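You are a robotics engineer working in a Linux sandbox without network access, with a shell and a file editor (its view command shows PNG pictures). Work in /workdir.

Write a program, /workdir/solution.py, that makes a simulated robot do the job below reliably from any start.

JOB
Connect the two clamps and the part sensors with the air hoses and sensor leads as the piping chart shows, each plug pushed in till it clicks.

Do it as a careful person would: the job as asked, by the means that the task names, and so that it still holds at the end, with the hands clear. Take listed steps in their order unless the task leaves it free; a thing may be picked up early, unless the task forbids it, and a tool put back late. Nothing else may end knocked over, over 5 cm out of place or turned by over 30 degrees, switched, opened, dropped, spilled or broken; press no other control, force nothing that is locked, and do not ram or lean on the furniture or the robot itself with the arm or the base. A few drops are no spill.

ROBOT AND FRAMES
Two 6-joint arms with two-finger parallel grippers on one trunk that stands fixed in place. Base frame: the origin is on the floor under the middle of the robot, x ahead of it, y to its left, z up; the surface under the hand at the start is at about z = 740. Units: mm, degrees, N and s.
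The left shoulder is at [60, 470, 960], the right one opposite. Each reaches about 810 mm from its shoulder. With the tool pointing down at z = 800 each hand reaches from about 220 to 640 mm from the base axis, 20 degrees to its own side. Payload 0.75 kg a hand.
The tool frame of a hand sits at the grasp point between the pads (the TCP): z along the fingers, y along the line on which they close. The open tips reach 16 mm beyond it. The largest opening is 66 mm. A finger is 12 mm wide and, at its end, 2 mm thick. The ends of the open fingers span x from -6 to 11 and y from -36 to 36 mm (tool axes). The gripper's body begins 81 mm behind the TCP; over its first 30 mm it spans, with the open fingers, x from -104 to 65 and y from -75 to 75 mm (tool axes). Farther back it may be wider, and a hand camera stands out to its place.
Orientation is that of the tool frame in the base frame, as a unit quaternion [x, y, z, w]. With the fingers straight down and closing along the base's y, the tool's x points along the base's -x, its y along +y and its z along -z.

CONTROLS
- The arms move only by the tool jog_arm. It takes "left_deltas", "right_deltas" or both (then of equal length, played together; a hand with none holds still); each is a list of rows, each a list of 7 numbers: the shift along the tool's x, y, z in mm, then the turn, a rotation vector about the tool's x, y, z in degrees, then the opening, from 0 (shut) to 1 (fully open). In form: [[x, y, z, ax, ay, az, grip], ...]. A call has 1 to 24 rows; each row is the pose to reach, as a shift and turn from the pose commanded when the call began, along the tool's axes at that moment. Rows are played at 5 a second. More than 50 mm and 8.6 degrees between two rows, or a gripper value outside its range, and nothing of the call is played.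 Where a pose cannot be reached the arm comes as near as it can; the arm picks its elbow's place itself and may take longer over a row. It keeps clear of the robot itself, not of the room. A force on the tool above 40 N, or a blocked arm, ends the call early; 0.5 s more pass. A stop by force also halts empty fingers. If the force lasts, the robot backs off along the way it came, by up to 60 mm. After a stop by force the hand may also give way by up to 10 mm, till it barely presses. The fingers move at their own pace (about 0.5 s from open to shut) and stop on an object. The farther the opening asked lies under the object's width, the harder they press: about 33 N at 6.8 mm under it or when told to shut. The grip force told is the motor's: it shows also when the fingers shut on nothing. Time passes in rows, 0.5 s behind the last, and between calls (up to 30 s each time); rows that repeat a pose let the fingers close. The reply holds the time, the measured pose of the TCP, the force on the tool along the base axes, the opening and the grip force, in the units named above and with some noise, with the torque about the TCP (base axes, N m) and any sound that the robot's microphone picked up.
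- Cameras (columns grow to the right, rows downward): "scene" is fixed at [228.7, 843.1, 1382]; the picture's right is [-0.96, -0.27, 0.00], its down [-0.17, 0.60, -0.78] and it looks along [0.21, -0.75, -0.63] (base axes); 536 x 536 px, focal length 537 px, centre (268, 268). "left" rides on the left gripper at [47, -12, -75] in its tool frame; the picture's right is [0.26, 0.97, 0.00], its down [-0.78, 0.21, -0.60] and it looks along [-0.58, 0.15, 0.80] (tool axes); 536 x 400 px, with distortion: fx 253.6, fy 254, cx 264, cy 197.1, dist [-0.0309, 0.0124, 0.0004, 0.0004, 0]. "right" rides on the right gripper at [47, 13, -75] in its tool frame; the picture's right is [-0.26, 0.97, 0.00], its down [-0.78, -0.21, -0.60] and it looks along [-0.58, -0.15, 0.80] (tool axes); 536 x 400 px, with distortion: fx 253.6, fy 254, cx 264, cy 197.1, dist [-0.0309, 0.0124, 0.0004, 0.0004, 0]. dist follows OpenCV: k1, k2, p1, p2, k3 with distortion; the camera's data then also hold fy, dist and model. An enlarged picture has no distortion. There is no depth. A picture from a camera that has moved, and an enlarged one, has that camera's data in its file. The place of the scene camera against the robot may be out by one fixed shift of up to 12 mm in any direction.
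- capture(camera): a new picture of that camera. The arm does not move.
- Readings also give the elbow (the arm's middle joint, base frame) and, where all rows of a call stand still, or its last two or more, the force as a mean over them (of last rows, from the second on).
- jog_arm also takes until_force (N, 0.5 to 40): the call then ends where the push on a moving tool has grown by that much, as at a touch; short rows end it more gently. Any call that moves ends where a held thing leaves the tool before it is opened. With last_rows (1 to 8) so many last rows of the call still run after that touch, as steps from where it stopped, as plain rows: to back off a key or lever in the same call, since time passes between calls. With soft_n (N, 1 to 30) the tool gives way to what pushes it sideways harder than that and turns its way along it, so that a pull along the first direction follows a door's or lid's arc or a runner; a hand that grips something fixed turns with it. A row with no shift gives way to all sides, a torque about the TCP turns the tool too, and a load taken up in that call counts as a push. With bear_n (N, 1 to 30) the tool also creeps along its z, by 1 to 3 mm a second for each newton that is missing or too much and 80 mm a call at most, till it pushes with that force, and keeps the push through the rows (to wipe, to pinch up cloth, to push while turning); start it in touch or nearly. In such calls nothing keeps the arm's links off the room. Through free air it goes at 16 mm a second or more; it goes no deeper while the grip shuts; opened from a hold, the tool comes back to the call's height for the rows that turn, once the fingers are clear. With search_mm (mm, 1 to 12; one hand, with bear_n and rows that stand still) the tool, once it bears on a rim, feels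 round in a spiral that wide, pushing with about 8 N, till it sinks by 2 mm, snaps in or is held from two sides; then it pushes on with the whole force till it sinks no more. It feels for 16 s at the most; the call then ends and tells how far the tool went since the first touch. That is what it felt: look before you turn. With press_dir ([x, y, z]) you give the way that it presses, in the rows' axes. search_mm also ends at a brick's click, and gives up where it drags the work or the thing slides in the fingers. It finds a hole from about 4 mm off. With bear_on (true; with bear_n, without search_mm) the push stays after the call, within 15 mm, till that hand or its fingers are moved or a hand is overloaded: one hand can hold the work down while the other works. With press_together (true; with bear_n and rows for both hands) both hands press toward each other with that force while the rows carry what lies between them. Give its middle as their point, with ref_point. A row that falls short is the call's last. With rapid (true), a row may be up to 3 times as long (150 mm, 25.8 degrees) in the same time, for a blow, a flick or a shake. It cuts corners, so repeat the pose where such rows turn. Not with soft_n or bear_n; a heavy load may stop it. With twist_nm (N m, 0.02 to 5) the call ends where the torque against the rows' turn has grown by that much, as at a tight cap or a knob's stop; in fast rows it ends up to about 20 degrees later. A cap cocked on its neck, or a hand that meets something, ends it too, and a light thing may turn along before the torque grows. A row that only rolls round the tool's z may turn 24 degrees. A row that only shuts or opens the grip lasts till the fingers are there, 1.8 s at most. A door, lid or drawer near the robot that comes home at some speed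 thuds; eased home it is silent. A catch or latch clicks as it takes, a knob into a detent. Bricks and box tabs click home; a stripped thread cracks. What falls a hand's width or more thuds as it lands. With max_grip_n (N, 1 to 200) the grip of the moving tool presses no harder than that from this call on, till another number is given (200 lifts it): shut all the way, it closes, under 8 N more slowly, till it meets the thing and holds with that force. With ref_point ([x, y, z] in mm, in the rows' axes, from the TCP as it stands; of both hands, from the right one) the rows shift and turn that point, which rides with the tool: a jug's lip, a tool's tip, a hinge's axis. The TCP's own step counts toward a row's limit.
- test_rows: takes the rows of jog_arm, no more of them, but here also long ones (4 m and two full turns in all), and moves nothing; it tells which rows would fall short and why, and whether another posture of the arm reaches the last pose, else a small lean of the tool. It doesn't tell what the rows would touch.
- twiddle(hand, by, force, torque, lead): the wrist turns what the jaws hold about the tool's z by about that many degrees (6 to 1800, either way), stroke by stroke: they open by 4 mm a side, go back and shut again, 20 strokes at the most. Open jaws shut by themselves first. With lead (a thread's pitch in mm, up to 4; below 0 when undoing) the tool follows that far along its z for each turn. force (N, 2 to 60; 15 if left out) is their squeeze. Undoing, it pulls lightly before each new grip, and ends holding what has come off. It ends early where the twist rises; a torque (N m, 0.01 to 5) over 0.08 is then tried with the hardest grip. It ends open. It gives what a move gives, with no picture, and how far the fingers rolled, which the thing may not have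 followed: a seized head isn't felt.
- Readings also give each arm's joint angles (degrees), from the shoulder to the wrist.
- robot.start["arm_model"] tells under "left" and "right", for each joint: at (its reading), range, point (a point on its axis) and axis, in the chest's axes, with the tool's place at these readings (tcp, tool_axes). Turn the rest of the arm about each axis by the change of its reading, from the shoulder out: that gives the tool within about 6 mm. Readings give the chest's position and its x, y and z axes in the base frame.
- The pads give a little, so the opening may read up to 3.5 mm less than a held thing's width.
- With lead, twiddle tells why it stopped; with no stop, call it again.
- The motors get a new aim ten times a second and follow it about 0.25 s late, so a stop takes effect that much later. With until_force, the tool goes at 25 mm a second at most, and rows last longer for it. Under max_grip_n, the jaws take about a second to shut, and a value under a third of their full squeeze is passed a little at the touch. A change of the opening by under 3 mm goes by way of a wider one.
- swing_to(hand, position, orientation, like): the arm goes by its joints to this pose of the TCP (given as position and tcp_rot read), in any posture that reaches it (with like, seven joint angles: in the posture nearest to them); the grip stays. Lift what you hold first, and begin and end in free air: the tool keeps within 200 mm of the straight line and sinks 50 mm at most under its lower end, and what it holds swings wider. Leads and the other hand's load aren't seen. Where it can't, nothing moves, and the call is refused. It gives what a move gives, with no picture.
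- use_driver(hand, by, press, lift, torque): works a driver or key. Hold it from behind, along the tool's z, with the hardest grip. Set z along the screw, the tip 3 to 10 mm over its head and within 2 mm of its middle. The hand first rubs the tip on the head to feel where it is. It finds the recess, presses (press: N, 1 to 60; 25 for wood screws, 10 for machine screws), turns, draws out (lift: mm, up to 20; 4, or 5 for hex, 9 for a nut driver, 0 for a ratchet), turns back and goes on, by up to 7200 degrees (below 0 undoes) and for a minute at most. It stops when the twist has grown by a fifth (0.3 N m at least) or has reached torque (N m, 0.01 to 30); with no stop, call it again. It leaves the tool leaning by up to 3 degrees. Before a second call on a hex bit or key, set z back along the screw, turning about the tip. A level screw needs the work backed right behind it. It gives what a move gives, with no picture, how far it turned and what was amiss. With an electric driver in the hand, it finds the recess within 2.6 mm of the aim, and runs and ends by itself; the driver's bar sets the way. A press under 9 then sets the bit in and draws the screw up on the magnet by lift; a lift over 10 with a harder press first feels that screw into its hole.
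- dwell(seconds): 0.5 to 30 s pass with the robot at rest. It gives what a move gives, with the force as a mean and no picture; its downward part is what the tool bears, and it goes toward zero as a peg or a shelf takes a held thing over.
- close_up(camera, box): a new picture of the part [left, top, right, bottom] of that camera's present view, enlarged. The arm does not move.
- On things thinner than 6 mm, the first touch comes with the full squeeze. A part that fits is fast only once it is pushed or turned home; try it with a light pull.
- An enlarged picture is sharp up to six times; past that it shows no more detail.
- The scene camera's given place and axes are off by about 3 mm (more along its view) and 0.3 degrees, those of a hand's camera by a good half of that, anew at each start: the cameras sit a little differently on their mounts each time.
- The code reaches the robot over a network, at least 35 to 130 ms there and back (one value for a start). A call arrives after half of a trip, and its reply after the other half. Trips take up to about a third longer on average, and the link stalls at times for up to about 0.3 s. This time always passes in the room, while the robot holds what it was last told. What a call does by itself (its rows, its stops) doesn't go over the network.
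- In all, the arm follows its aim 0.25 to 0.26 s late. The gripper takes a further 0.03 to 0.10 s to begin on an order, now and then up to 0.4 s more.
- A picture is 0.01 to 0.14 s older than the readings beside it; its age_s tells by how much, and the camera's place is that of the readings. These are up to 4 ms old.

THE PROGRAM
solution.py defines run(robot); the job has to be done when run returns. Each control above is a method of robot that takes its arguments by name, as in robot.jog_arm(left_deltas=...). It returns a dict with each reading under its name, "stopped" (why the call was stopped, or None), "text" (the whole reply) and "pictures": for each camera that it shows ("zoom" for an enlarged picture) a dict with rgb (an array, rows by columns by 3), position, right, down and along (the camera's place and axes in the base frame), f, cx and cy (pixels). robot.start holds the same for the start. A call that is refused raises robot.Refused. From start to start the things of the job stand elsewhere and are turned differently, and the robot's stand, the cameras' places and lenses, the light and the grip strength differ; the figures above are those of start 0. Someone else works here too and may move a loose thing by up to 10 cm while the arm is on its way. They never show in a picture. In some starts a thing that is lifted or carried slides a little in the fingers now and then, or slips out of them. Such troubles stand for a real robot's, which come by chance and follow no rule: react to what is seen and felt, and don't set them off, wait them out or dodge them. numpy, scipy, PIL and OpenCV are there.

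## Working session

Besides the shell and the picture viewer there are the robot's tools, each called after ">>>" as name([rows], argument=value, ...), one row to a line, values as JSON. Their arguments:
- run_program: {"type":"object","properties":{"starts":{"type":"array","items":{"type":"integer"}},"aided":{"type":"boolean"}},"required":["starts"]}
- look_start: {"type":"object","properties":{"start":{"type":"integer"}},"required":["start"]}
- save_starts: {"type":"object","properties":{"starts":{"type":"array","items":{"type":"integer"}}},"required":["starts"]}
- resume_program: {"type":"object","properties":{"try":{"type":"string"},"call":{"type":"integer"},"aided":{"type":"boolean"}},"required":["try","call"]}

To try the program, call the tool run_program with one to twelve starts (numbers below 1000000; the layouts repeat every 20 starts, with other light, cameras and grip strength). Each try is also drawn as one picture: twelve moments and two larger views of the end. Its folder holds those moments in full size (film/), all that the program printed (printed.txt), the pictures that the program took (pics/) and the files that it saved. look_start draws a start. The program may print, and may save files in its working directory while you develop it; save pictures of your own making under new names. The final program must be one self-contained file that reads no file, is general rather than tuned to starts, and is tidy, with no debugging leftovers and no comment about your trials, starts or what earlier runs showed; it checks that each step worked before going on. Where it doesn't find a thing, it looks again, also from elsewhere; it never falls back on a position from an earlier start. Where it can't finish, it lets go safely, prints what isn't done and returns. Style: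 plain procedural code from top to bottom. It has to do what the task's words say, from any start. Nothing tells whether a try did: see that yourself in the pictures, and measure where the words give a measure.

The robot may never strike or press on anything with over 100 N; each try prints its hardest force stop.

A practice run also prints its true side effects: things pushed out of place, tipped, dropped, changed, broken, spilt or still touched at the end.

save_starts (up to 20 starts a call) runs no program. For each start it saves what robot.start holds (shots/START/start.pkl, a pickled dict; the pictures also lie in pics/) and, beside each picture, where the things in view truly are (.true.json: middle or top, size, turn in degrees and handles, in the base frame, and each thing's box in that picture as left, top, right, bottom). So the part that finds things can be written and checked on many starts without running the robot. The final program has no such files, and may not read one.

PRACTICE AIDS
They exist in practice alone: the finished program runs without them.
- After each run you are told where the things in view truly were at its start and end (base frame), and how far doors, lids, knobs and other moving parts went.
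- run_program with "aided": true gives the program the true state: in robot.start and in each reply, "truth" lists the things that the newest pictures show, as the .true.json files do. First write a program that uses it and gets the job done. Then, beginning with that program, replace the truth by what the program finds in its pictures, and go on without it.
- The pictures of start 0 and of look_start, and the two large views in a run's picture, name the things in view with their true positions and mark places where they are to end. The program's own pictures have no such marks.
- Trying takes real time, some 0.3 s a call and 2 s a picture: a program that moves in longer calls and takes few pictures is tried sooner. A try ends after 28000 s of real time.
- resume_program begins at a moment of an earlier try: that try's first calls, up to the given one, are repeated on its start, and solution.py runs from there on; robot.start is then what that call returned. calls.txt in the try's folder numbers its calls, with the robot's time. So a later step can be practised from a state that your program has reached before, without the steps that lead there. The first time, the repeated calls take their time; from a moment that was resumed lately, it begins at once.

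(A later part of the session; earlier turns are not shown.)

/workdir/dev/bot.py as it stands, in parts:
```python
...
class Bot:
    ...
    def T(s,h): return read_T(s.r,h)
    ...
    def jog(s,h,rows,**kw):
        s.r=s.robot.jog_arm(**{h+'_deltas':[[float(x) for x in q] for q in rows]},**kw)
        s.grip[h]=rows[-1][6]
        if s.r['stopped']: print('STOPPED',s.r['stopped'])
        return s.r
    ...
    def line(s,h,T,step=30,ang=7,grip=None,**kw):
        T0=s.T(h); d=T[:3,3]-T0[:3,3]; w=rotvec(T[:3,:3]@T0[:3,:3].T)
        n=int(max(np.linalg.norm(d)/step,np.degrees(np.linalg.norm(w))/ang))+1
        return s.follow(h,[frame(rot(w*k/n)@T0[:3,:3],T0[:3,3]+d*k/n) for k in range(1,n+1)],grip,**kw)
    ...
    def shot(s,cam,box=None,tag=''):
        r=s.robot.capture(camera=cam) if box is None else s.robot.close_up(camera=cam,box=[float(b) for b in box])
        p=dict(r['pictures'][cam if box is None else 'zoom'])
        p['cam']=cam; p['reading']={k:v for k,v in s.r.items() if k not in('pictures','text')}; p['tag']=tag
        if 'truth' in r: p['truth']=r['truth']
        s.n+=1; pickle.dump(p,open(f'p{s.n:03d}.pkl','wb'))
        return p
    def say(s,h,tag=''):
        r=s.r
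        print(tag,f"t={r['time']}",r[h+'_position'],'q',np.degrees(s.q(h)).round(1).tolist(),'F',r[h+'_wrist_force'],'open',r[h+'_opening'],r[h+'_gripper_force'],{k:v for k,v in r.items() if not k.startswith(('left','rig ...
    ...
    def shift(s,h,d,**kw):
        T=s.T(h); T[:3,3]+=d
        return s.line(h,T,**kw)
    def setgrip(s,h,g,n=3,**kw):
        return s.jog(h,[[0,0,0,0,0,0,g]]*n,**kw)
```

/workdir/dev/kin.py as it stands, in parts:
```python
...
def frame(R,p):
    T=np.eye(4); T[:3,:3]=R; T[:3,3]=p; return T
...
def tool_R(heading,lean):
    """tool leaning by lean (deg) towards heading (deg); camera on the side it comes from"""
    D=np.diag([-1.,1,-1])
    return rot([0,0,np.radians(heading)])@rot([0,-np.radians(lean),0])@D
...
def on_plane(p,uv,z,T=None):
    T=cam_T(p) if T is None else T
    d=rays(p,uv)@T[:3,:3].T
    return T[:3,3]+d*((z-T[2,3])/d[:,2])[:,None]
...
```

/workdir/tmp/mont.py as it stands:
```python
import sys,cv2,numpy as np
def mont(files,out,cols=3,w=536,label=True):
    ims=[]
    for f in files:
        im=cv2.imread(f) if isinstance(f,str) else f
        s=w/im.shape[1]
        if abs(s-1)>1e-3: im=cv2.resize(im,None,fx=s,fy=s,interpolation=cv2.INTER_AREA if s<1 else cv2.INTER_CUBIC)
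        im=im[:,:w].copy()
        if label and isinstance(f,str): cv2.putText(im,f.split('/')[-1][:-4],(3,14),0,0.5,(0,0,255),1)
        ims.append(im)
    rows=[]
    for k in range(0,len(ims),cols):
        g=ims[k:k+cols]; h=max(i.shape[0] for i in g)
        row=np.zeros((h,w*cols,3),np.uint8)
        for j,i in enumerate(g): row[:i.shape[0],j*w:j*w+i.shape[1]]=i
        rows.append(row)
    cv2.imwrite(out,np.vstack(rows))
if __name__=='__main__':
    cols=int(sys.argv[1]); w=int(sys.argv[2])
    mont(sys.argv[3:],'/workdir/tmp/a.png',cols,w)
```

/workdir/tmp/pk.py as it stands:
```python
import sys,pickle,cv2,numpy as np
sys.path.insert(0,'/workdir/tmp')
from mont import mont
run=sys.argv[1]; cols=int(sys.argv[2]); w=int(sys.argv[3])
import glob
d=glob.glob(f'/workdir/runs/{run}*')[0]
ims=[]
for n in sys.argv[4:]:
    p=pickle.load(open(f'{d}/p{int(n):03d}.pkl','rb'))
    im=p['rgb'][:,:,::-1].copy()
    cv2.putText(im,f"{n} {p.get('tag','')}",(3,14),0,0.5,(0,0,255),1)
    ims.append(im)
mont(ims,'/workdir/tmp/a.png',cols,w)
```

>>> resume_program(try="runs/005_start0", call=28, aided=true)

```text
start 0: the program ran to its end; ended at 37 s after 16 calls; force stops 0; side effects: cl yellow line2 a is still touched; picture: runs/006_start0/film.png
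truly, at the start (base frame, mm): blue air hose middle [259.0, 287.0, 744.0]; blue hose plug middle [262.0, 462.0, 748.0], turned -80.0 degrees; blue hose plug middle [256.0, 112.0, 748.0], turned -119.0 degrees; black air hose middle [296.0, 238.0, 744.0]; black hose plug middle [302.0, 413.0, 748.0], turned -129.0 degrees; black hose plug middle [290.0, 63.0, 748.0], turned -74.0 degrees; yellow sensor lead middle [387.0, 290.0, 744.0]; yellow sensor plug middle [372.0, 469.0, 748.0], turned -180.0 degrees; yellow sensor plug middle [407.0, 113.0, 748.0], turned -17.0 degrees; yellow sensor lead middle [403.0, 198.0, 744.0]; yellow sensor plug middle [411.0, 377.0, 748.0], turned -109.0 degrees; yellow sensor plug middle [393.0, 20.0, 748.0], turned -88.0 degrees; blue air hose middle [249.0, -128.0, 744.0]; blue hose plug middle [233.0, 46.0, 748.0], turned -75.0 degrees; blue hose plug middle [265.0, -302.0, 748.0], turned -110.0 degrees; black air hose middle [279.0, -212.0, 744.0]
truly, at the end (base frame, mm): blue air hose middle [259.0, 287.0, 744.0]; blue hose plug middle [262.0, 462.0, 748.0], turned -80.0 degrees; blue hose plug middle [256.0, 112.0, 748.0], turned -119.0 degrees; black air hose middle [296.0, 238.0, 744.0]; black hose plug middle [302.0, 413.0, 748.0], turned -129.0 degrees; black hose plug middle [290.0, 63.0, 748.0], turned -74.0 degrees; yellow sensor lead middle [476.0, 135.0, 871.0]; yellow sensor plug middle [481.0, 245.0, 872.0], turned -5.0 degrees; yellow sensor lead middle [406.0, 176.0, 744.0]; yellow sensor plug middle [412.0, 354.0, 748.0], turned -145.0 degrees; yellow sensor plug middle [378.0, -1.0, 748.0], turned 25.0 degrees; blue air hose middle [249.0, -128.0, 744.0]; blue hose plug middle [233.0, 46.0, 748.0], turned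 -75.0 degrees; black air hose middle [279.0, -212.0, 744.0]; black hose plug middle [260.0, -38.0, 748.0], turned -121.0 degrees; black hose plug middle [298.0, -386.0, 748.0], turned -65.0 degrees
ners': [[256.0, 135.0, 747.0], [262.0, 439.0, 747.0], [262.0, 439.0, 747.0], [256.0, 135.0, 747.0]], 'top_z': 748.0}, {'name': 'blue hose plug', 'centre': [262.0, 462.0, 748.0], 'size': [16.0, 18.0, 50.0], 'yaw': -80.0, 'tilt': 90, 'foot_top_z': [740.0, 756.0]}, {'name': 'blue hose plug', 'centre': [256.0, 112.0, 748.0], 'size': [16.0, 18.0, 50.0], 'yaw': -119.0, 'tilt': 90, 'foot_top_z': [740.0, 756.0]}, {'name': 'black air hose', 'centre': [296.0, 238.0, 744.0], 'corners': [[291.0, 86.0, 747.0], [301.0, 390.0, 747.0], [301.0, 390.0, 747.0], [291.0, 86.0, 747.0]], 'top_z': 748.0}, {'name': 'black hose plug', 'centre': [302.0, 413.0, 748.0], 'size': [16.0, 18.0, 50.0], 'yaw': -129.0, 'tilt': 90, 'foot_top_z': [740.0, 756.0]}, {'name': 'black hose plug', 'centre': [290.0, 63.0, 748.0], 'size': [16.0, 18.0, 50.0], 'yaw': -74.0, 'tilt': 90, 'foot_top_z': [740.0, 756.0]}, {'name': 'yellow sensor lead', 'centre': [476.0, 135.0, 871.0], 'corners': [[481.0, 246.0, 893.0], [480.0, 246.0, 900.0], [438.0, 28.0, 773.0], [438.0, 28.0, 773.0]], 'top_z': 930.0}, {'name': 'yellow sensor plug', 'centre': [481.0, 245.0, 872.0], 'size': [15.0, 18.0, 46.0], 'yaw': -5.0, 'tilt': 3, 'foot_top_z': [849.0, 896.0]}, {'name': 'yellow sensor plug', 'centre': [431.0, 14.0, 759.0], 'size': [15.0, 18.0, 46.0], 'yaw': -172.0, 'tilt': 47, 'foot_top_z': [734.0, 783.0]}, {'name': 'yellow sensor lead', 'centre': [406.0, 176.0, 744.0], 'corners': [[413.0, 333.0, 747.0], [413.0, 333.0, 747.0], [383.0, 20.0, 747.0], [383.0, 20.0, 747.0]], 'top_z': 748.0}, {'name': 'yellow sensor plug', 'centre': [412.0, 354.0, 748.0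], 'size': [15.0, 18.0, 46.0], 'yaw': -145.0, 'tilt': 90, 'foot_top_z': [740.0, 755.0]}, {'name': 'yellow sensor plug', 'centre': [378.0, -1.0, 748.0], 'size': [15.0, 18.0, 46.0], 'yaw': 25.0, 'tilt': 90, 'foot_top_z': [740.0, 755.0]}, {'name': 'blue air hose', 'centre': [249.0, -128.0, 744.0], 'corners': [[263.0, -279.0, 747.0], [235.0, 23.0, 747.0], [235.0, 23.0, 747.0], [263.0, -279.0, 747.0]], 'top_z': 748.0}, {'name': 'blue hose plug', 'centre': [233.0, 46.0, 748.0], 'size': [16.0, 18.0, 50.0], 'yaw': -75.0, 'tilt': 90, 'foot_top_z': [740.0, 756.0]}, {'name': 'blue hose plug', 'centre': [265.0, -302.0, 748.0], 'size': [16.0, 18.0, 50.0], 'yaw': -110.0, 'tilt': 90, 'foot_top_z': [740.0, 756.0]}, {'name': 'black air hose', 'centre': [279.0, -212.0, 744.0], 'corners': [[296.0, -363.0, 747.0], [262.0, -61.0, 747.0], [262.0, -61.0, 747.0], [296.0, -363.0, 747.0]], 'top_z': 748.0}]
```

```bash
cd /workdir; head -c 900 runs/006_start0/printed.txt; python3 tmp/pk.py 006 3 536 2 3 4 5 6 7 8 9
```

```text
 t=28.1 [366.8, 461.6, 749.6] q [22.3, 33.2, 121.3, -42.5, 53.7, -28.4] F [4.7, -1.0, -4.5] open 35.8 0.0 {}
shut t=29.5 [365.5, 461.7, 749.1] q [22.3, 33.0, 121.8, -42.8, 53.1, -28.0] F [4.5, -1.3, -0.2] open 16.3 33.4 {}
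up t=31.0 [362.6, 461.8, 844.7] q [22.6, 16.8, 122.6, -36.7, 65.5, -39.4] F [-0.7, 0.7, -5.0] open 16.3 32.6 {}
 t=34.4 [419.0, 235.2, 890.5] q [30.5, 6.4, 123.6, 18.6, 18.7, -43.2] F [4.8, -1.5, -1.4] open 16.3 33.1 {}
 t=37.1 [472.8, 261.4, 879.6] q [39.2, 15.6, 125.4, 77.8, -30.5, -49.1] F [0.7, -0.2, 1.7] open 16.3 32.7 {}
[{'name': 'blue air hose', 'centre': [259.0, 287.0, 744.0], 'corners': [[256.0, 135.0, 747.0], [262.0, 439.0, 747.0], [262.0, 439.0, 747.0], [256.0, 135.0, 747.0]], 'top_z': 748.0}, {'name': 'blue hose plug', 'centre': [262.0, 462.0, 748.0], 'size': [16.0, 18.0, 50.0], 'yaw': -80.0, 'tilt': 90, 'foot_top_z': [740.0, 756.0]}, {'name': 'blue hose p
```

View /workdir/tmp/a.png

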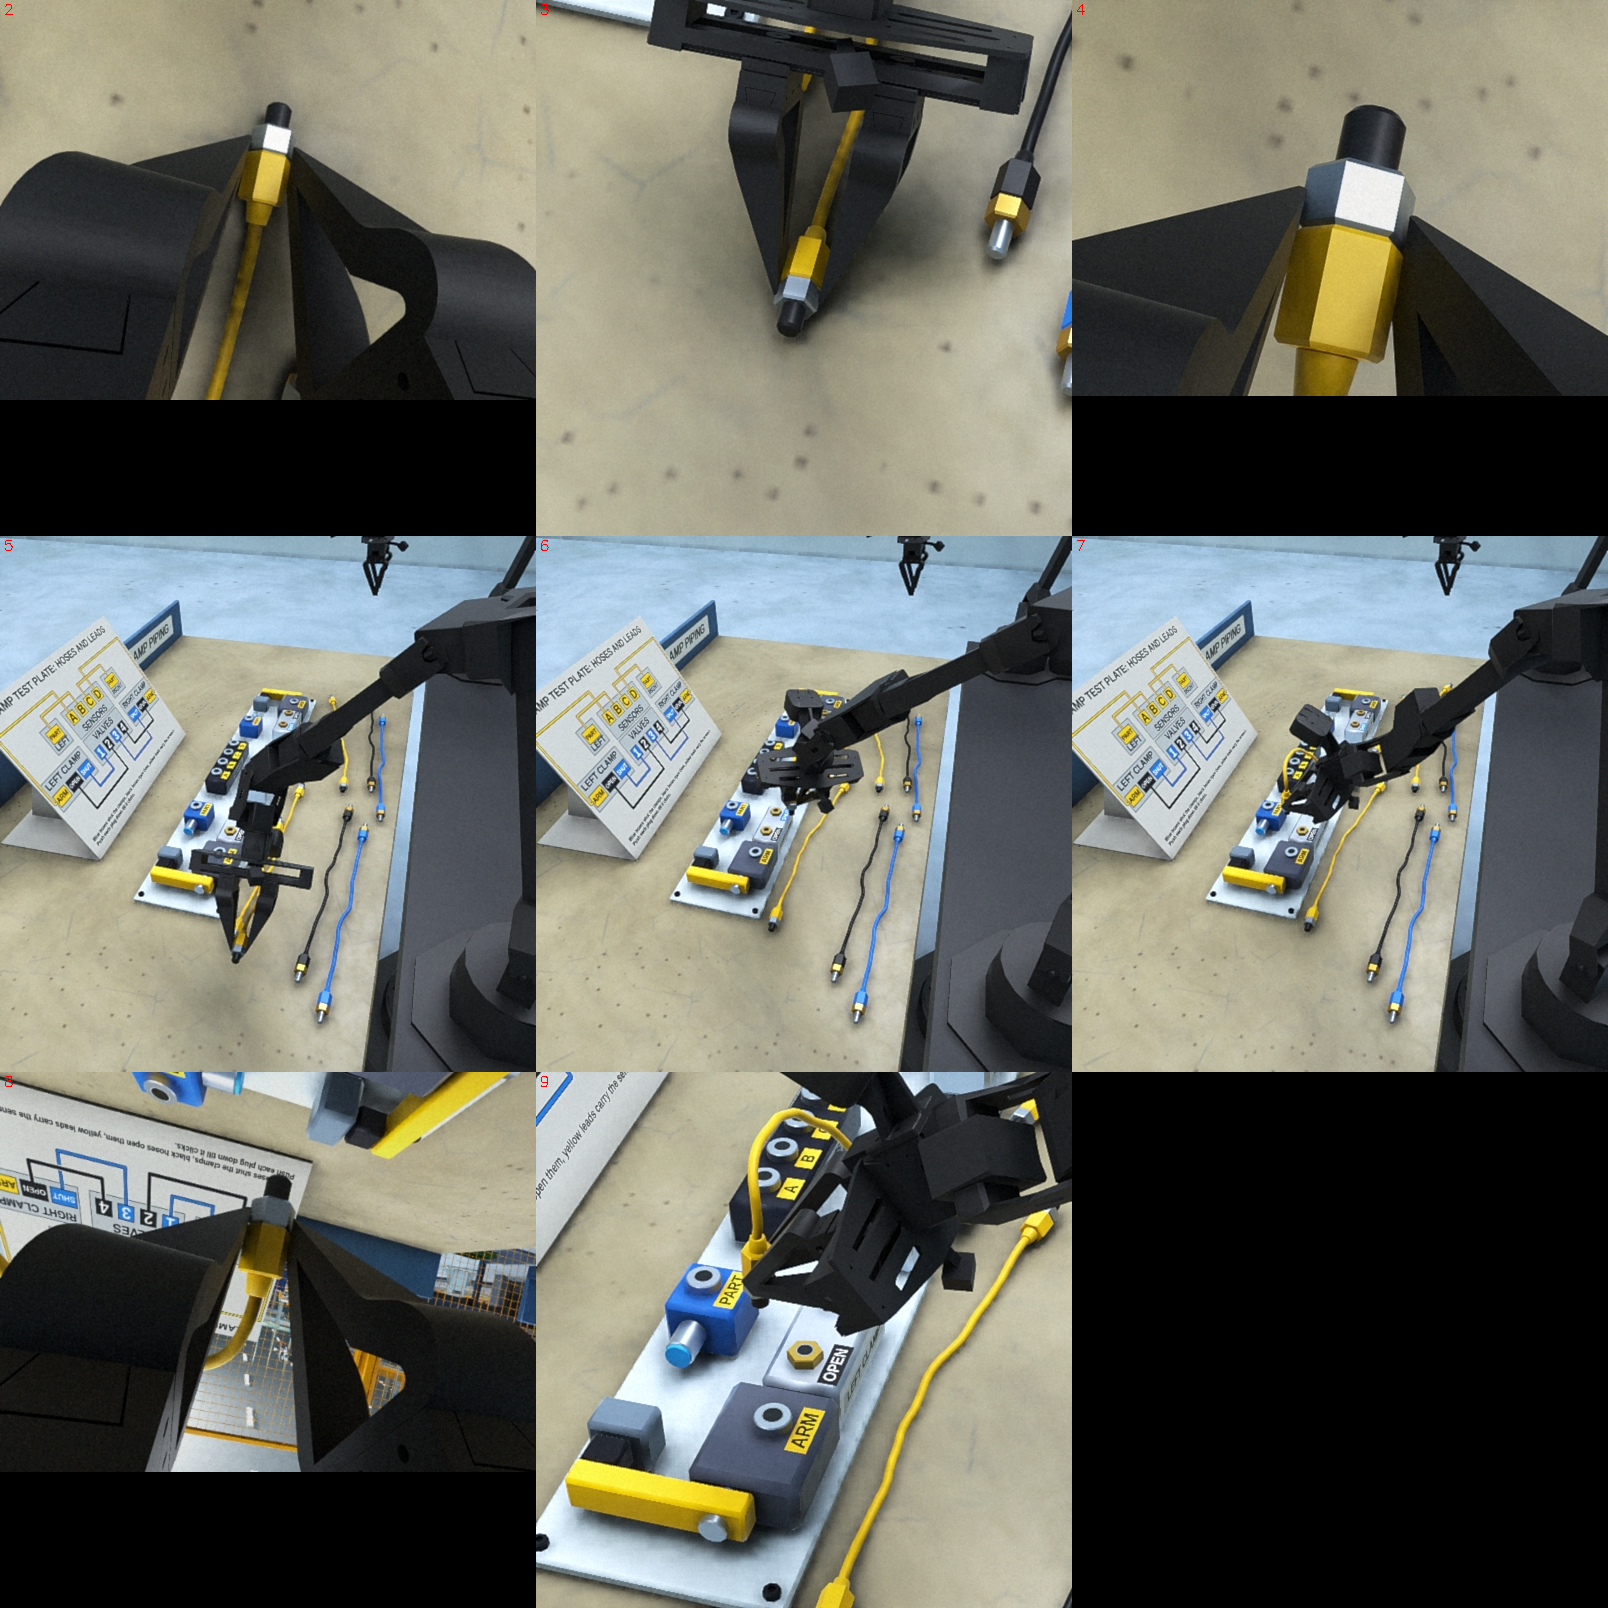

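```bash
cd /workdir; cat >> dev/bot.py <<'E'
def plugs(p,name='plug'):
    t=p['truth']; t=t['things'] if isinstance(t,dict) else t
    return [(x['name'][:3],x['centre'],x['tilt']) for x in t if name in x['name'] and (x['centre'][2]>750 or 'yel' in x['name'])]
E
cat > solution.py <<'E'
import sys; sys.path.insert(0,'/workdir/dev')
from bot import *
def run(robot):
    b=Bot(robot,pickle.load(open('/workdir/shots/0/start.pkl','rb'))); h='left'
    b.r=robot.dwell(seconds=0.5); b.grip[h]=0
    b.shift(h,[-11,22,-25]); b.say(h); print(plugs(b.shot(h)))
    b.shift(h,[0,0,-20]); b.say(h); print(plugs(b.shot(h))); b.shot(h,[180,0,380,150]); b.shot('scene',[140,230,290,380])
    for k in range(4):
        b.shift(h,[0,0,0]); b.say(h)
    for k in range(3):
        b.r=robot.dwell(seconds=1); b.say(h)
    for k in range(8):
        b.shift(h,[0,1,0]); b.say(h)
    for k in range(8):
        b.shift(h,[0,-1,0]); b.say(h)
    print(plugs(b.shot(h)))
E
```

```text
(no output)
```

>>> resume_program(try="runs/006_start0", call=44, aided=true)

```text
start 0: the program ran to its end; ended at 61 s after 31 calls; force stops 0; side effects: cl yellow line2 a is still touched; picture: runs/007_start0/film.png
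truly, at the start (base frame, mm): blue air hose middle [259.0, 287.0, 744.0]; blue hose plug middle [262.0, 462.0, 748.0], turned -80.0 degrees; blue hose plug middle [256.0, 112.0, 748.0], turned -119.0 degrees; black air hose middle [296.0, 238.0, 744.0]; black hose plug middle [302.0, 413.0, 748.0], turned -129.0 degrees; black hose plug middle [290.0, 63.0, 748.0], turned -74.0 degrees; yellow sensor lead middle [387.0, 290.0, 744.0]; yellow sensor plug middle [372.0, 469.0, 748.0], turned -180.0 degrees; yellow sensor plug middle [407.0, 113.0, 748.0], turned -17.0 degrees; yellow sensor lead middle [403.0, 198.0, 744.0]; yellow sensor plug middle [411.0, 377.0, 748.0], turned -109.0 degrees; yellow sensor plug middle [393.0, 20.0, 748.0], turned -88.0 degrees; blue air hose middle [249.0, -128.0, 744.0]; blue hose plug middle [233.0, 46.0, 748.0], turned -75.0 degrees; blue hose plug middle [265.0, -302.0, 748.0], turned -110.0 degrees; black air hose middle [279.0, -212.0, 744.0]
truly, at the end (base frame, mm): blue air hose middle [259.0, 287.0, 744.0]; blue hose plug middle [262.0, 462.0, 748.0], turned -80.0 degrees; blue hose plug middle [256.0, 112.0, 748.0], turned -119.0 degrees; black air hose middle [296.0, 238.0, 744.0]; black hose plug middle [302.0, 413.0, 748.0], turned -129.0 degrees; black hose plug middle [290.0, 63.0, 748.0], turned -74.0 degrees; yellow sensor lead middle [462.0, 153.0, 845.0]; yellow sensor plug middle [464.0, 270.0, 821.0], turned -19.0 degrees; yellow sensor lead middle [402.0, 195.0, 744.0]; yellow sensor plug middle [411.0, 374.0, 748.0], turned -126.0 degrees; blue air hose middle [249.0, -128.0, 744.0]; blue hose plug middle [233.0, 46.0, 748.0], turned -75.0 degrees; black air hose middle [279.0, -212.0, 744.0]; black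 hose plug middle [260.0, -38.0, 748.0], turned -121.0 degrees; black hose plug middle [298.0, -386.0, 748.0], turned -65.0 degrees; yellow sensor lead middle [360.0, -296.0, 746.0]
.3, 279.6, 834.5] q [37.9, 20.8, 130.9, 60.0, -33.3, -30.1] F [0.6, -0.8, 2.1] open 15.7 32.8 {}
 t=42.8 [459.2, 279.7, 834.3] q [37.9, 20.8, 130.9, 60.0, -33.3, -30.1] F [0.4, -0.5, 1.7] open 15.7 33.1 {}
 t=43.6 [459.2, 279.8, 834.2] q [37.9, 20.8, 130.9, 60.0, -33.3, -30.1] F [-0.1, -0.6, 2.7] open 15.7 33.0 {}
 t=45.1 [459.0, 280.0, 833.9] q [37.9, 20.8, 130.9, 60.0, -33.3, -30.1] F [0.2, -1.1, 2.2] open 15.7 32.9 {}
 t=46.7 [458.9, 280.2, 833.7] q [37.9, 20.9, 130.9, 60.0, -33.3, -30.1] F [-0.3, -0.1, 2.5] open 15.7 32.6 {}
 t=48.2 [458.8, 280.4, 833.5] q [37.9, 20.9, 131.0, 60.0, -33.4, -30.1] F [-0.1, -0.3, 2.0] open 15.7 33.0 {}
 t=49.0 [458.8, 280.3, 833.6] q [37.9, 20.9, 131.0, 59.7, -33.4, -29.9] F [1.0, -2.3, 1.2] open 15.7 32.9 {}
 t=49.8 [458.7, 281.2, 832.9] q [37.8, 20.9, 131.1, 59.5, -33.4, -29.8] F [1.0, -2.0, 1.0] open 15.7 32.7 {}
 t=50.5 [458.7, 281.3, 832.8] q [37.7, 20.9, 131.2, 59.5, -33.4, -29.8] F [1.8, -1.8, 1.0] open 15.7 32.8 {}
 t=51.3 [457.9, 283.0, 831.9] q [37.5, 20.9, 131.5, 58.9, -33.4, -29.2] F [1.2, -2.6, 0.4] open 15.7 32.3 {}
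 t=52.1 [458.3, 285.0, 831.8] q [37.3, 20.9, 131.6, 58.6, -33.4, -29.1] F [2.5, -2.7, -0.6] open 15.7 32.7 {}
 t=52.9 [459.1, 285.9, 831.6] q [37.1, 20.9, 131.6, 58.3, -33.4, -29.0] F [1.6, -2.4, 0.0] open 15.7 33.1 {}
 t=53.6 [459.3, 288.1, 831.1] q [36.7, 20.9, 131.8, 57.9, -33.3, -28.8] F [1.3, -2.4, -0.8] open 15.7 32.7 {}
 t=54.4 [459.1, 289.3, 830.7] q [36.6, 20.9, 132.0, 57.5, -33.3, -28.5] F [2.0, -2.7, -1.5] open 15.7 33.4 {}
 t=55.1 [459.0, 289.4, 830.6] q [36.6, 20.9, 132.0, 57.5, -33.3, -28.5] F [1.8, -1.1, -0.2] open 15.7 33.1 {}
 t=55.9 [458.6, 289.8, 830.3] q [36.6, 20.9, 132.0, 57.9, -33.3, -28.5] F [1.0, -0.5, -0.5] open 15.7 33.2 {}
 t=56.7 [458.5, 290.1, 830.2] q [36.6, 20.9, 132.0, 58.1, -33.3, -28.5] F [0.7, 0.5, -0.5] open 15.7 33.4 {}
 t=57.4 [458.4, 290.3, 830.1] q [36.6, 20.9, 132.0, 58.3, -33.3, -28.5] F [0.3, 1.7, 0.1] open 15.7 33.3 {}
 t=58.2 [457.7, 289.7, 829.9] q [36.8, 20.9, 132.0, 58.6, -33.3, -28.7] F [-2.4, 3.1, 1.0] open 15.7 33.5 {}
 t=59.0 [457.2, 289.4, 829.7] q [36.9, 20.9, 132.0, 59.1, -33.3, -29.0] F [-2.5, 3.3, 0.6] open 15.7 33.1 {}
 t=59.7 [456.9, 288.6, 829.6] q [37.1, 20.9, 131.9, 59.3, -33.3, -29.1] F [-3.2, 3.0, 2.1] open 15.7 32.9 {}
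 t=60.5 [456.3, 286.8, 829.8] q [37.3, 20.9, 131.8, 59.7, -33.3, -29.3] F [-2.9, 3.2, 1.8] open 15.7 33.2 {}
[('yel', [464.0, 270.0, 821.0], 1), ('yel', [411.0, 374.0, 748.0], 90), ('yel', [390.0, 16.0, 748.0], 90)]
```

```bash
cd /workdir; head -c 1000 runs/007_start0/printed.txt; python3 tmp/pk.py 007 3 536 1 2 3 4 5; tail -3 runs/007_start0/calls.txt
```

```text
 t=39.5 [459.5, 279.3, 855.0] q [37.9, 17.1, 130.7, 65.4, -31.6, -36.3] F [2.1, -0.4, 3.0] open 15.7 33.2 {}
[('yel', [468.0, 263.0, 847.0], 2), ('yel', [411.0, 374.0, 748.0], 90), ('yel', [390.0, 16.0, 748.0], 90)]
 t=40.3 [459.5, 279.4, 835.5] q [37.9, 20.6, 130.8, 60.3, -33.2, -30.3] F [0.2, -1.8, 2.6] open 15.7 33.4 {}
[('yel', [467.0, 262.0, 827.0], 2), ('yel', [411.0, 374.0, 748.0], 90), ('yel', [390.0, 16.0, 748.0], 90)]
 t=41.3 [459.3, 279.4, 834.6] q [37.9, 20.8, 130.9, 60.0, -33.3, -30.2] F [0.9, -1.4, 2.6] open 15.7 32.6 {}
 t=42.0 [459.3, 279.6, 834.5] q [37.9, 20.8, 130.9, 60.0, -33.3, -30.1] F [0.6, -0.8, 2.1] open 15.7 32.8 {}
 t=42.8 [459.2, 279.7, 834.3] q [37.9, 20.8, 130.9, 60.0, -33.3, -30.1] F [0.4, -0.5, 1.7] open 15.7 33.1 {}
 t=43.6 [459.2, 279.8, 834.2] q [37.9, 20.8, 130.9, 60.0, -33.3, -30.1] F [-0.1, -0.6, 2.7] open 15.7 33.0 {}
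 t=45.1 [459.0, 280.0, 833.9] q [37.9, 20.8, 130.9, 60.0, -33.3, -30.1] F [0.2, -1.1, 2.2] open 15.7 32.9 {}
 t=46.7 [458.9, 280.2,73 59.7 s jog_arm
74 60.5 s jog_arm
75 60.5 s capture
```

View /workdir/tmp/a.png

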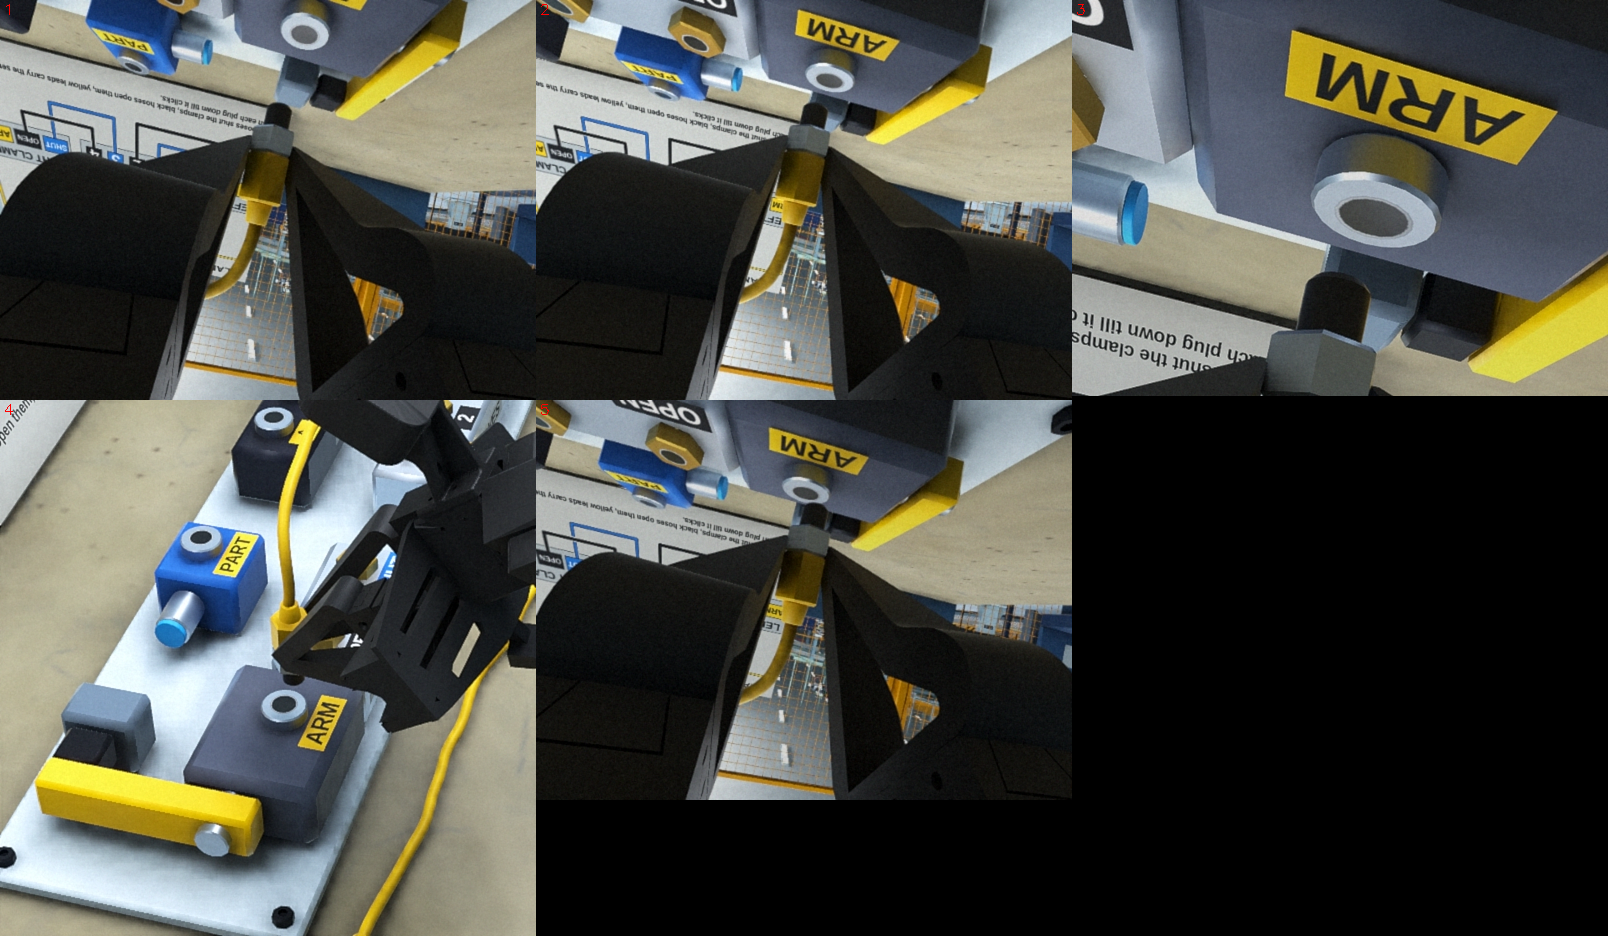

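```bash
cd /workdir; cat > solution.py <<'E'
import sys; sys.path.insert(0,'/workdir/dev')
from bot import *
def run(robot):
    b=Bot(robot,pickle.load(open('/workdir/shots/0/start.pkl','rb'))); h='left'
    b.r=robot.dwell(seconds=0.5); b.grip[h]=0
    b.shift(h,[4,5,-8]); b.say(h); print(plugs(b.shot(h,[180,0,380,150]))[0])
    dn=b.T(h)[:3,:3].T@[0,0,-1.]
    b.jog(h,[[0,0,0,0,0,0,0]]*5,bear_n=15,search_mm=5,press_dir=dn.tolist()); b.say(h); print(plugs(b.shot(h,[180,0,380,150]))[0])
    b.shot('scene',[170,260,270,360])
    b.setgrip(h,0.42); b.say(h); print(plugs(b.shot(h,[180,0,380,150]))[0])
    b.line(h,b.T(h)@frame(np.eye(3),[0,0,-60])); b.say(h);print(plugs(b.shot(h))); b.shot('scene')
    b.line(h,frame(tool_R(0,20),[300,330,980])); b.shot('scene',[140,180,340,380]); print(plugs(b.shot('scene')))
E
```

```text
(no output)
```

>>> resume_program(try="runs/007_start0", call=50, aided=true)

```text
start 0: the program ran to its end; ended at 53 s after 14 calls; force stops 0; side effects: none; picture: runs/008_start0/film.png
truly, at the start (base frame, mm): blue air hose middle [259.0, 287.0, 744.0]; blue hose plug middle [262.0, 462.0, 748.0], turned -80.0 degrees; blue hose plug middle [256.0, 112.0, 748.0], turned -119.0 degrees; black air hose middle [296.0, 238.0, 744.0]; black hose plug middle [302.0, 413.0, 748.0], turned -129.0 degrees; black hose plug middle [290.0, 63.0, 748.0], turned -74.0 degrees; yellow sensor lead middle [387.0, 290.0, 744.0]; yellow sensor plug middle [372.0, 469.0, 748.0], turned -180.0 degrees; yellow sensor plug middle [407.0, 113.0, 748.0], turned -17.0 degrees; yellow sensor lead middle [403.0, 198.0, 744.0]; yellow sensor plug middle [411.0, 377.0, 748.0], turned -109.0 degrees; yellow sensor plug middle [393.0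, 20.0, 748.0], turned -88.0 degrees; blue air hose middle [249.0, -128.0, 744.0]; blue hose plug middle [233.0, 46.0, 748.0], turned -75.0 degrees; blue hose plug middle [265.0, -302.0, 748.0], turned -110.0 degrees; black air hose middle [279.0, -212.0, 744.0]
truly, at the end (base frame, mm): blue air hose middle [259.0, 287.0, 744.0]; blue hose plug middle [262.0, 462.0, 748.0], turned -80.0 degrees; blue hose plug middle [256.0, 112.0, 748.0], turned -119.0 degrees; black air hose middle [296.0, 238.0, 744.0]; black hose plug middle [302.0, 413.0, 748.0], turned -129.0 degrees; black hose plug middle [290.0, 63.0, 748.0], turned -74.0 degrees; yellow sensor lead middle [468.0, 148.0, 839.0]; yellow sensor plug middle [473.0, 265.0, 803.0], turned -32.0 degrees; yellow sensor plug middle [429.0, 6.0, 756.0], turned -164.0 degrees; yellow sensor lead middle [402.0, 195.0, 744.0]; yellow sensor plug middle [411.0, 374.0, 748.0], turned -126.0 degrees; yellow sensor plug middle [390.0, 16.0, 748.0], turned 11.0 degrees; blue air hose middle [249.0, -128.0, 744.0]; blue hose plug middle [233.0, 46.0, 748.0], turned -75.0 degrees; black air hose middle [279.0, -212.0, 744.0]; black hose plug middle [260.0, -38.0, 748.0], turned -121.0 degrees
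 t=42.2 [462.4, 284.2, 826.6] q [36.9, 22.2, 130.9, 57.0, -33.7, -27.4] F [0.4, -1.9, 2.5] open 15.7 32.7 {}
('yel', [470.0, 267.0, 818.0], 2)
STOPPED stopped in row 5 (left hand): it sank and bears again, or is held from two sides; the commanded pose is now the measured one
 t=48.0 [465.6, 283.0, 811.4] q [37.3, 26.7, 130.8, 50.6, -39.0, -19.6] F [-4.4, -0.2, 5.9] open 14.4 32.9 {'stopped': 'stopped in row 5 (left hand): it sank and bears again, or is held from two sides; the commanded pose is now the measured one', 'the left tool went since the first touch': [1.6, -1.5, -10.3], 'heard': 'snap', 'stopped in row 5 (left hand)': 'it sank and bears again, or is held from two sides; the commanded pose is now the measured one'}
('yel', [473.0, 265.0, 803.0], 2)
 t=49.5 [464.8, 282.2, 810.3] q [37.3, 26.7, 130.8, 50.5, -38.6, -19.6] F [-0.1, 0.1, -0.4] open 27.5 0.0 {}
('yel', [473.0, 265.0, 803.0], 2)
 t=50.9 [418.7, 284.8, 840.6] q [43.0, 17.2, 139.0, 59.1, -39.6, -23.3] F [4.0, -2.3, -5.1] open 27.5 0.0 {}
[('yel', [473.0, 265.0, 803.0], 2), ('yel', [411.0, 374.0, 748.0], 90), ('yel', [390.0, 16.0, 748.0], 90)]
[('yel', [473.0, 265.0, 803.0], 2), ('yel', [429.0, 6.0, 756.0], 56), ('yel', [411.0, 374.0, 748.0], 90), ('yel', [390.0, 16.0, 748.0], 90)]
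```

```bash
cd /workdir; python3 tmp/pk.py 008 3 536 1 2 3 5 7 8
```

```text
(no output)
```

View /workdir/tmp/a.png

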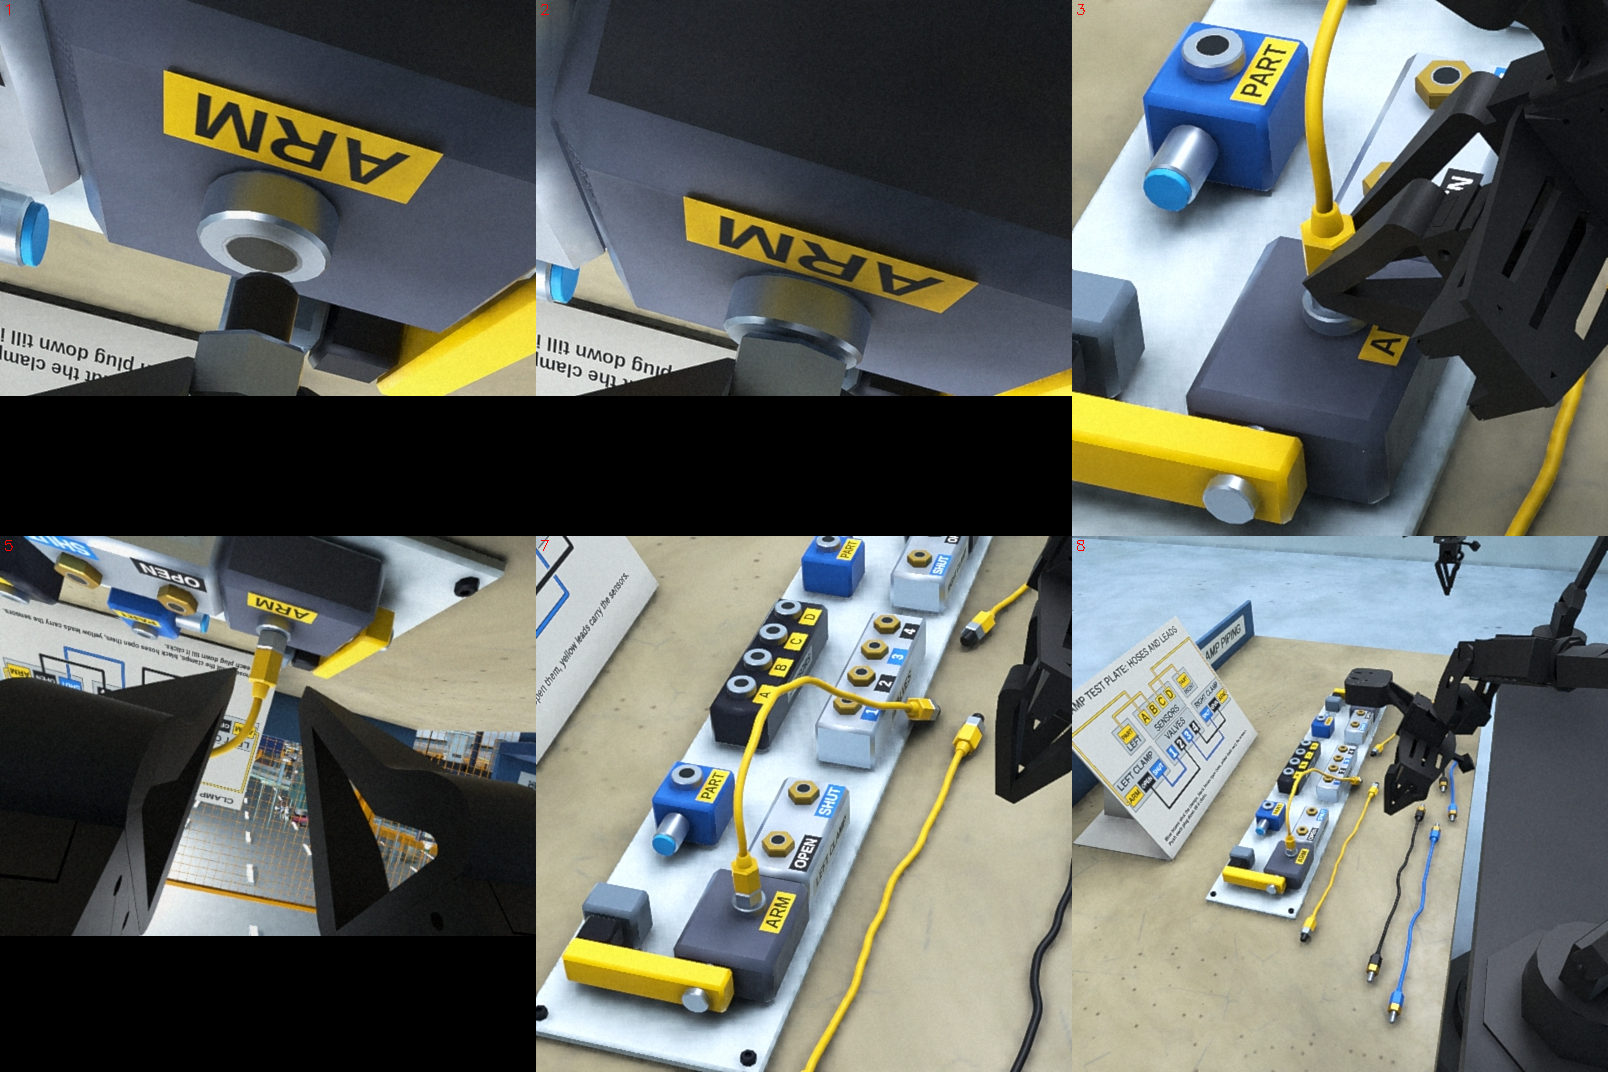

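```bash
cd /workdir; python3 - <<'E'
import json,sys
sys.path.insert(0,'dev')
from kin import *
for i in range(20):
    t=json.load(open(f'shots/{i}/pics/000_scene.true.json'))['things']
    print(i,' '.join(f"{x['name'][:3]}({x['centre'][0]:.0f},{x['centre'][1]:.0f})" for x in t if 'plug' in x['name']))
# the stand's front edge from several cameras: each gives a plane through the edge
L={8:[(112,280),(400,385)],19:[(196,56),(160,445)],13:[(345,207),(441,495)],0:[(427,130),(388,520)],12:[(122,70),(156,520)],17:[(365,155),(209,505)]}
for i,l in L.items():
    p=pickle.load(open(f'shots/{i}/start.pkl','rb'))['pictures']['scene']
    print(i,[on_plane(p,l,z)[:,:2].round().tolist() for z in (800,833,860)])
E
```

```text
0 blu(262,462) blu(256,112) bla(302,413) bla(290,63) yel(372,469) yel(407,113) yel(411,377) yel(393,20) blu(233,46) blu(265,-302)
1 blu(314,254) blu(287,-95) bla(361,221) bla(341,-129) yel(390,318) yel(458,-34) yel(442,-128) blu(308,-227) blu(291,-577) bla(362,-206)
2 blu(319,509) blu(308,159) bla(467,500) bla(610,205) yel(400,463) yel(399,105) yel(462,436) yel(455,78) blu(299,38) blu(280,-311)
3 blu(349,405) blu(361,55) bla(273,315) bla(284,-35) yel(329,287) yel(332,-71) yel(379,293) yel(413,-64) blu(245,-164) blu(238,-514)
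4 blu(267,307) blu(270,-43) bla(303,297) bla(303,-53) yel(346,301) yel(346,-57) yel(382,329) yel(414,-27) blu(233,-160) blu(231,-510)
5 blu(252,385) blu(250,35) bla(303,411) bla(299,61) yel(351,400) yel(355,42) yel(421,118) blu(268,-51) blu(261,-401) bla(303,-47)
6 blu(252,307) blu(242,-43) bla(330,365) bla(368,17) yel(357,280) yel(349,-77) yel(397,306) yel(412,-52) blu(243,-181) blu(263,-530)
7 blu(299,336) blu(291,-14) bla(356,292) bla(345,-58) yel(396,301) yel(396,-57) yel(450,346) yel(473,-12) blu(287,-80) blu(282,-430)
8 blu(240,483) blu(245,133) bla(285,474) bla(303,125) yel(353,486) yel(352,128) yel(396,462) yel(413,105) blu(235,38) blu(239,-312)
9 blu(290,269) blu(277,-81) bla(339,282) bla(345,-68) yel(378,292) yel(395,-65) yel(482,354) yel(462,-2) blu(294,-173) blu(286,-522)
10 blu(285,337) blu(285,-13) bla(403,426) bla(411,76) yel(370,352) yel(392,-6) yel(421,349) yel(439,-9) blu(308,-119) blu(297,-469)
11 blu(311,388) blu(293,39) bla(347,361) bla(339,11) yel(390,373) yel(374,16) yel(430,388) yel(435,30) blu(290,-72) blu(307,-421)
12 blu(307,350) blu(316,0) bla(353,347) bla(353,-3) yel(456,57) yel(437,397) yel(418,40) blu(310,-165) blu(323,-515) bla(278,-43)
13 blu(252,362) blu(258,12) bla(360,417) bla(296,73) yel(421,412) yel(406,55) yel(375,316) yel(424,-38) blu(253,-84) blu(242,-434)
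14 blu(432,405) blu(286,91) bla(412,424) bla(301,105) yel(325,352) yel(391,1) yel(474,369) yel(439,13) blu(311,-166) blu(309,-516)
15 blu(287,422) blu(301,72) bla(325,454) bla(348,104) yel(382,457) yel(433,124) yel(446,364) yel(346,21) blu(281,-38) blu(295,-388)
16 blu(285,300) bla(350,272) bla(341,-78) yel(472,393) yel(474,35) yel(444,321) yel(427,-37) blu(282,-158) blu(297,-508) bla(353,-147)
17 blu(306,416) blu(420,85) bla(296,310) bla(295,-40) yel(290,314) yel(349,-37) yel(402,354) yel(389,-4) blu(227,-127) blu(248,-476)
18 blu(408,456) blu(371,108) bla(360,324) bla(358,-26) yel(471,412) yel(463,55) yel(428,355) yel(423,-3) blu(286,-90) blu(311,-439)
19 blu(230,284) blu(260,-65) bla(306,282) bla(307,-68) yel(344,250) yel(344,-108) yel(432,236) yel(380,-119) blu(253,-241) blu(257,-591)
8 [[[214.0, 478.0], [181.0, -231.0]], [[210.0, 464.0], [178.0, -223.0]], [[206.0, 452.0], [175.0, -215.0]]]
19 [[[172.0, 606.0], [177.0, -589.0]], [[178.0, 555.0], [183.0, -604.0]], [[183.0, 514.0], [187.0, -615.0]]]
13 [[[173.0, -555.0], [188.0, 530.0]], [[187.0, -391.0], [200.0, 572.0]], [[199.0, -256.0], [211.0, 607.0]]]
0 [[[183.0, -503.0], [179.0, 534.0]], [[186.0, -427.0], [182.0, 551.0]], [[188.0, -364.0], [184.0, 566.0]]]
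12 [[[142.0, 663.0], [178.0, -572.0]], [[148.0, 594.0], [183.0, -583.0]], [[153.0, 537.0], [187.0, -593.0]]]
17 [[[237.0, -577.0], [169.0, 623.0]], [[224.0, -524.0], [159.0, 641.0]], [[214.0, -480.0], [151.0, 656.0]]]
```

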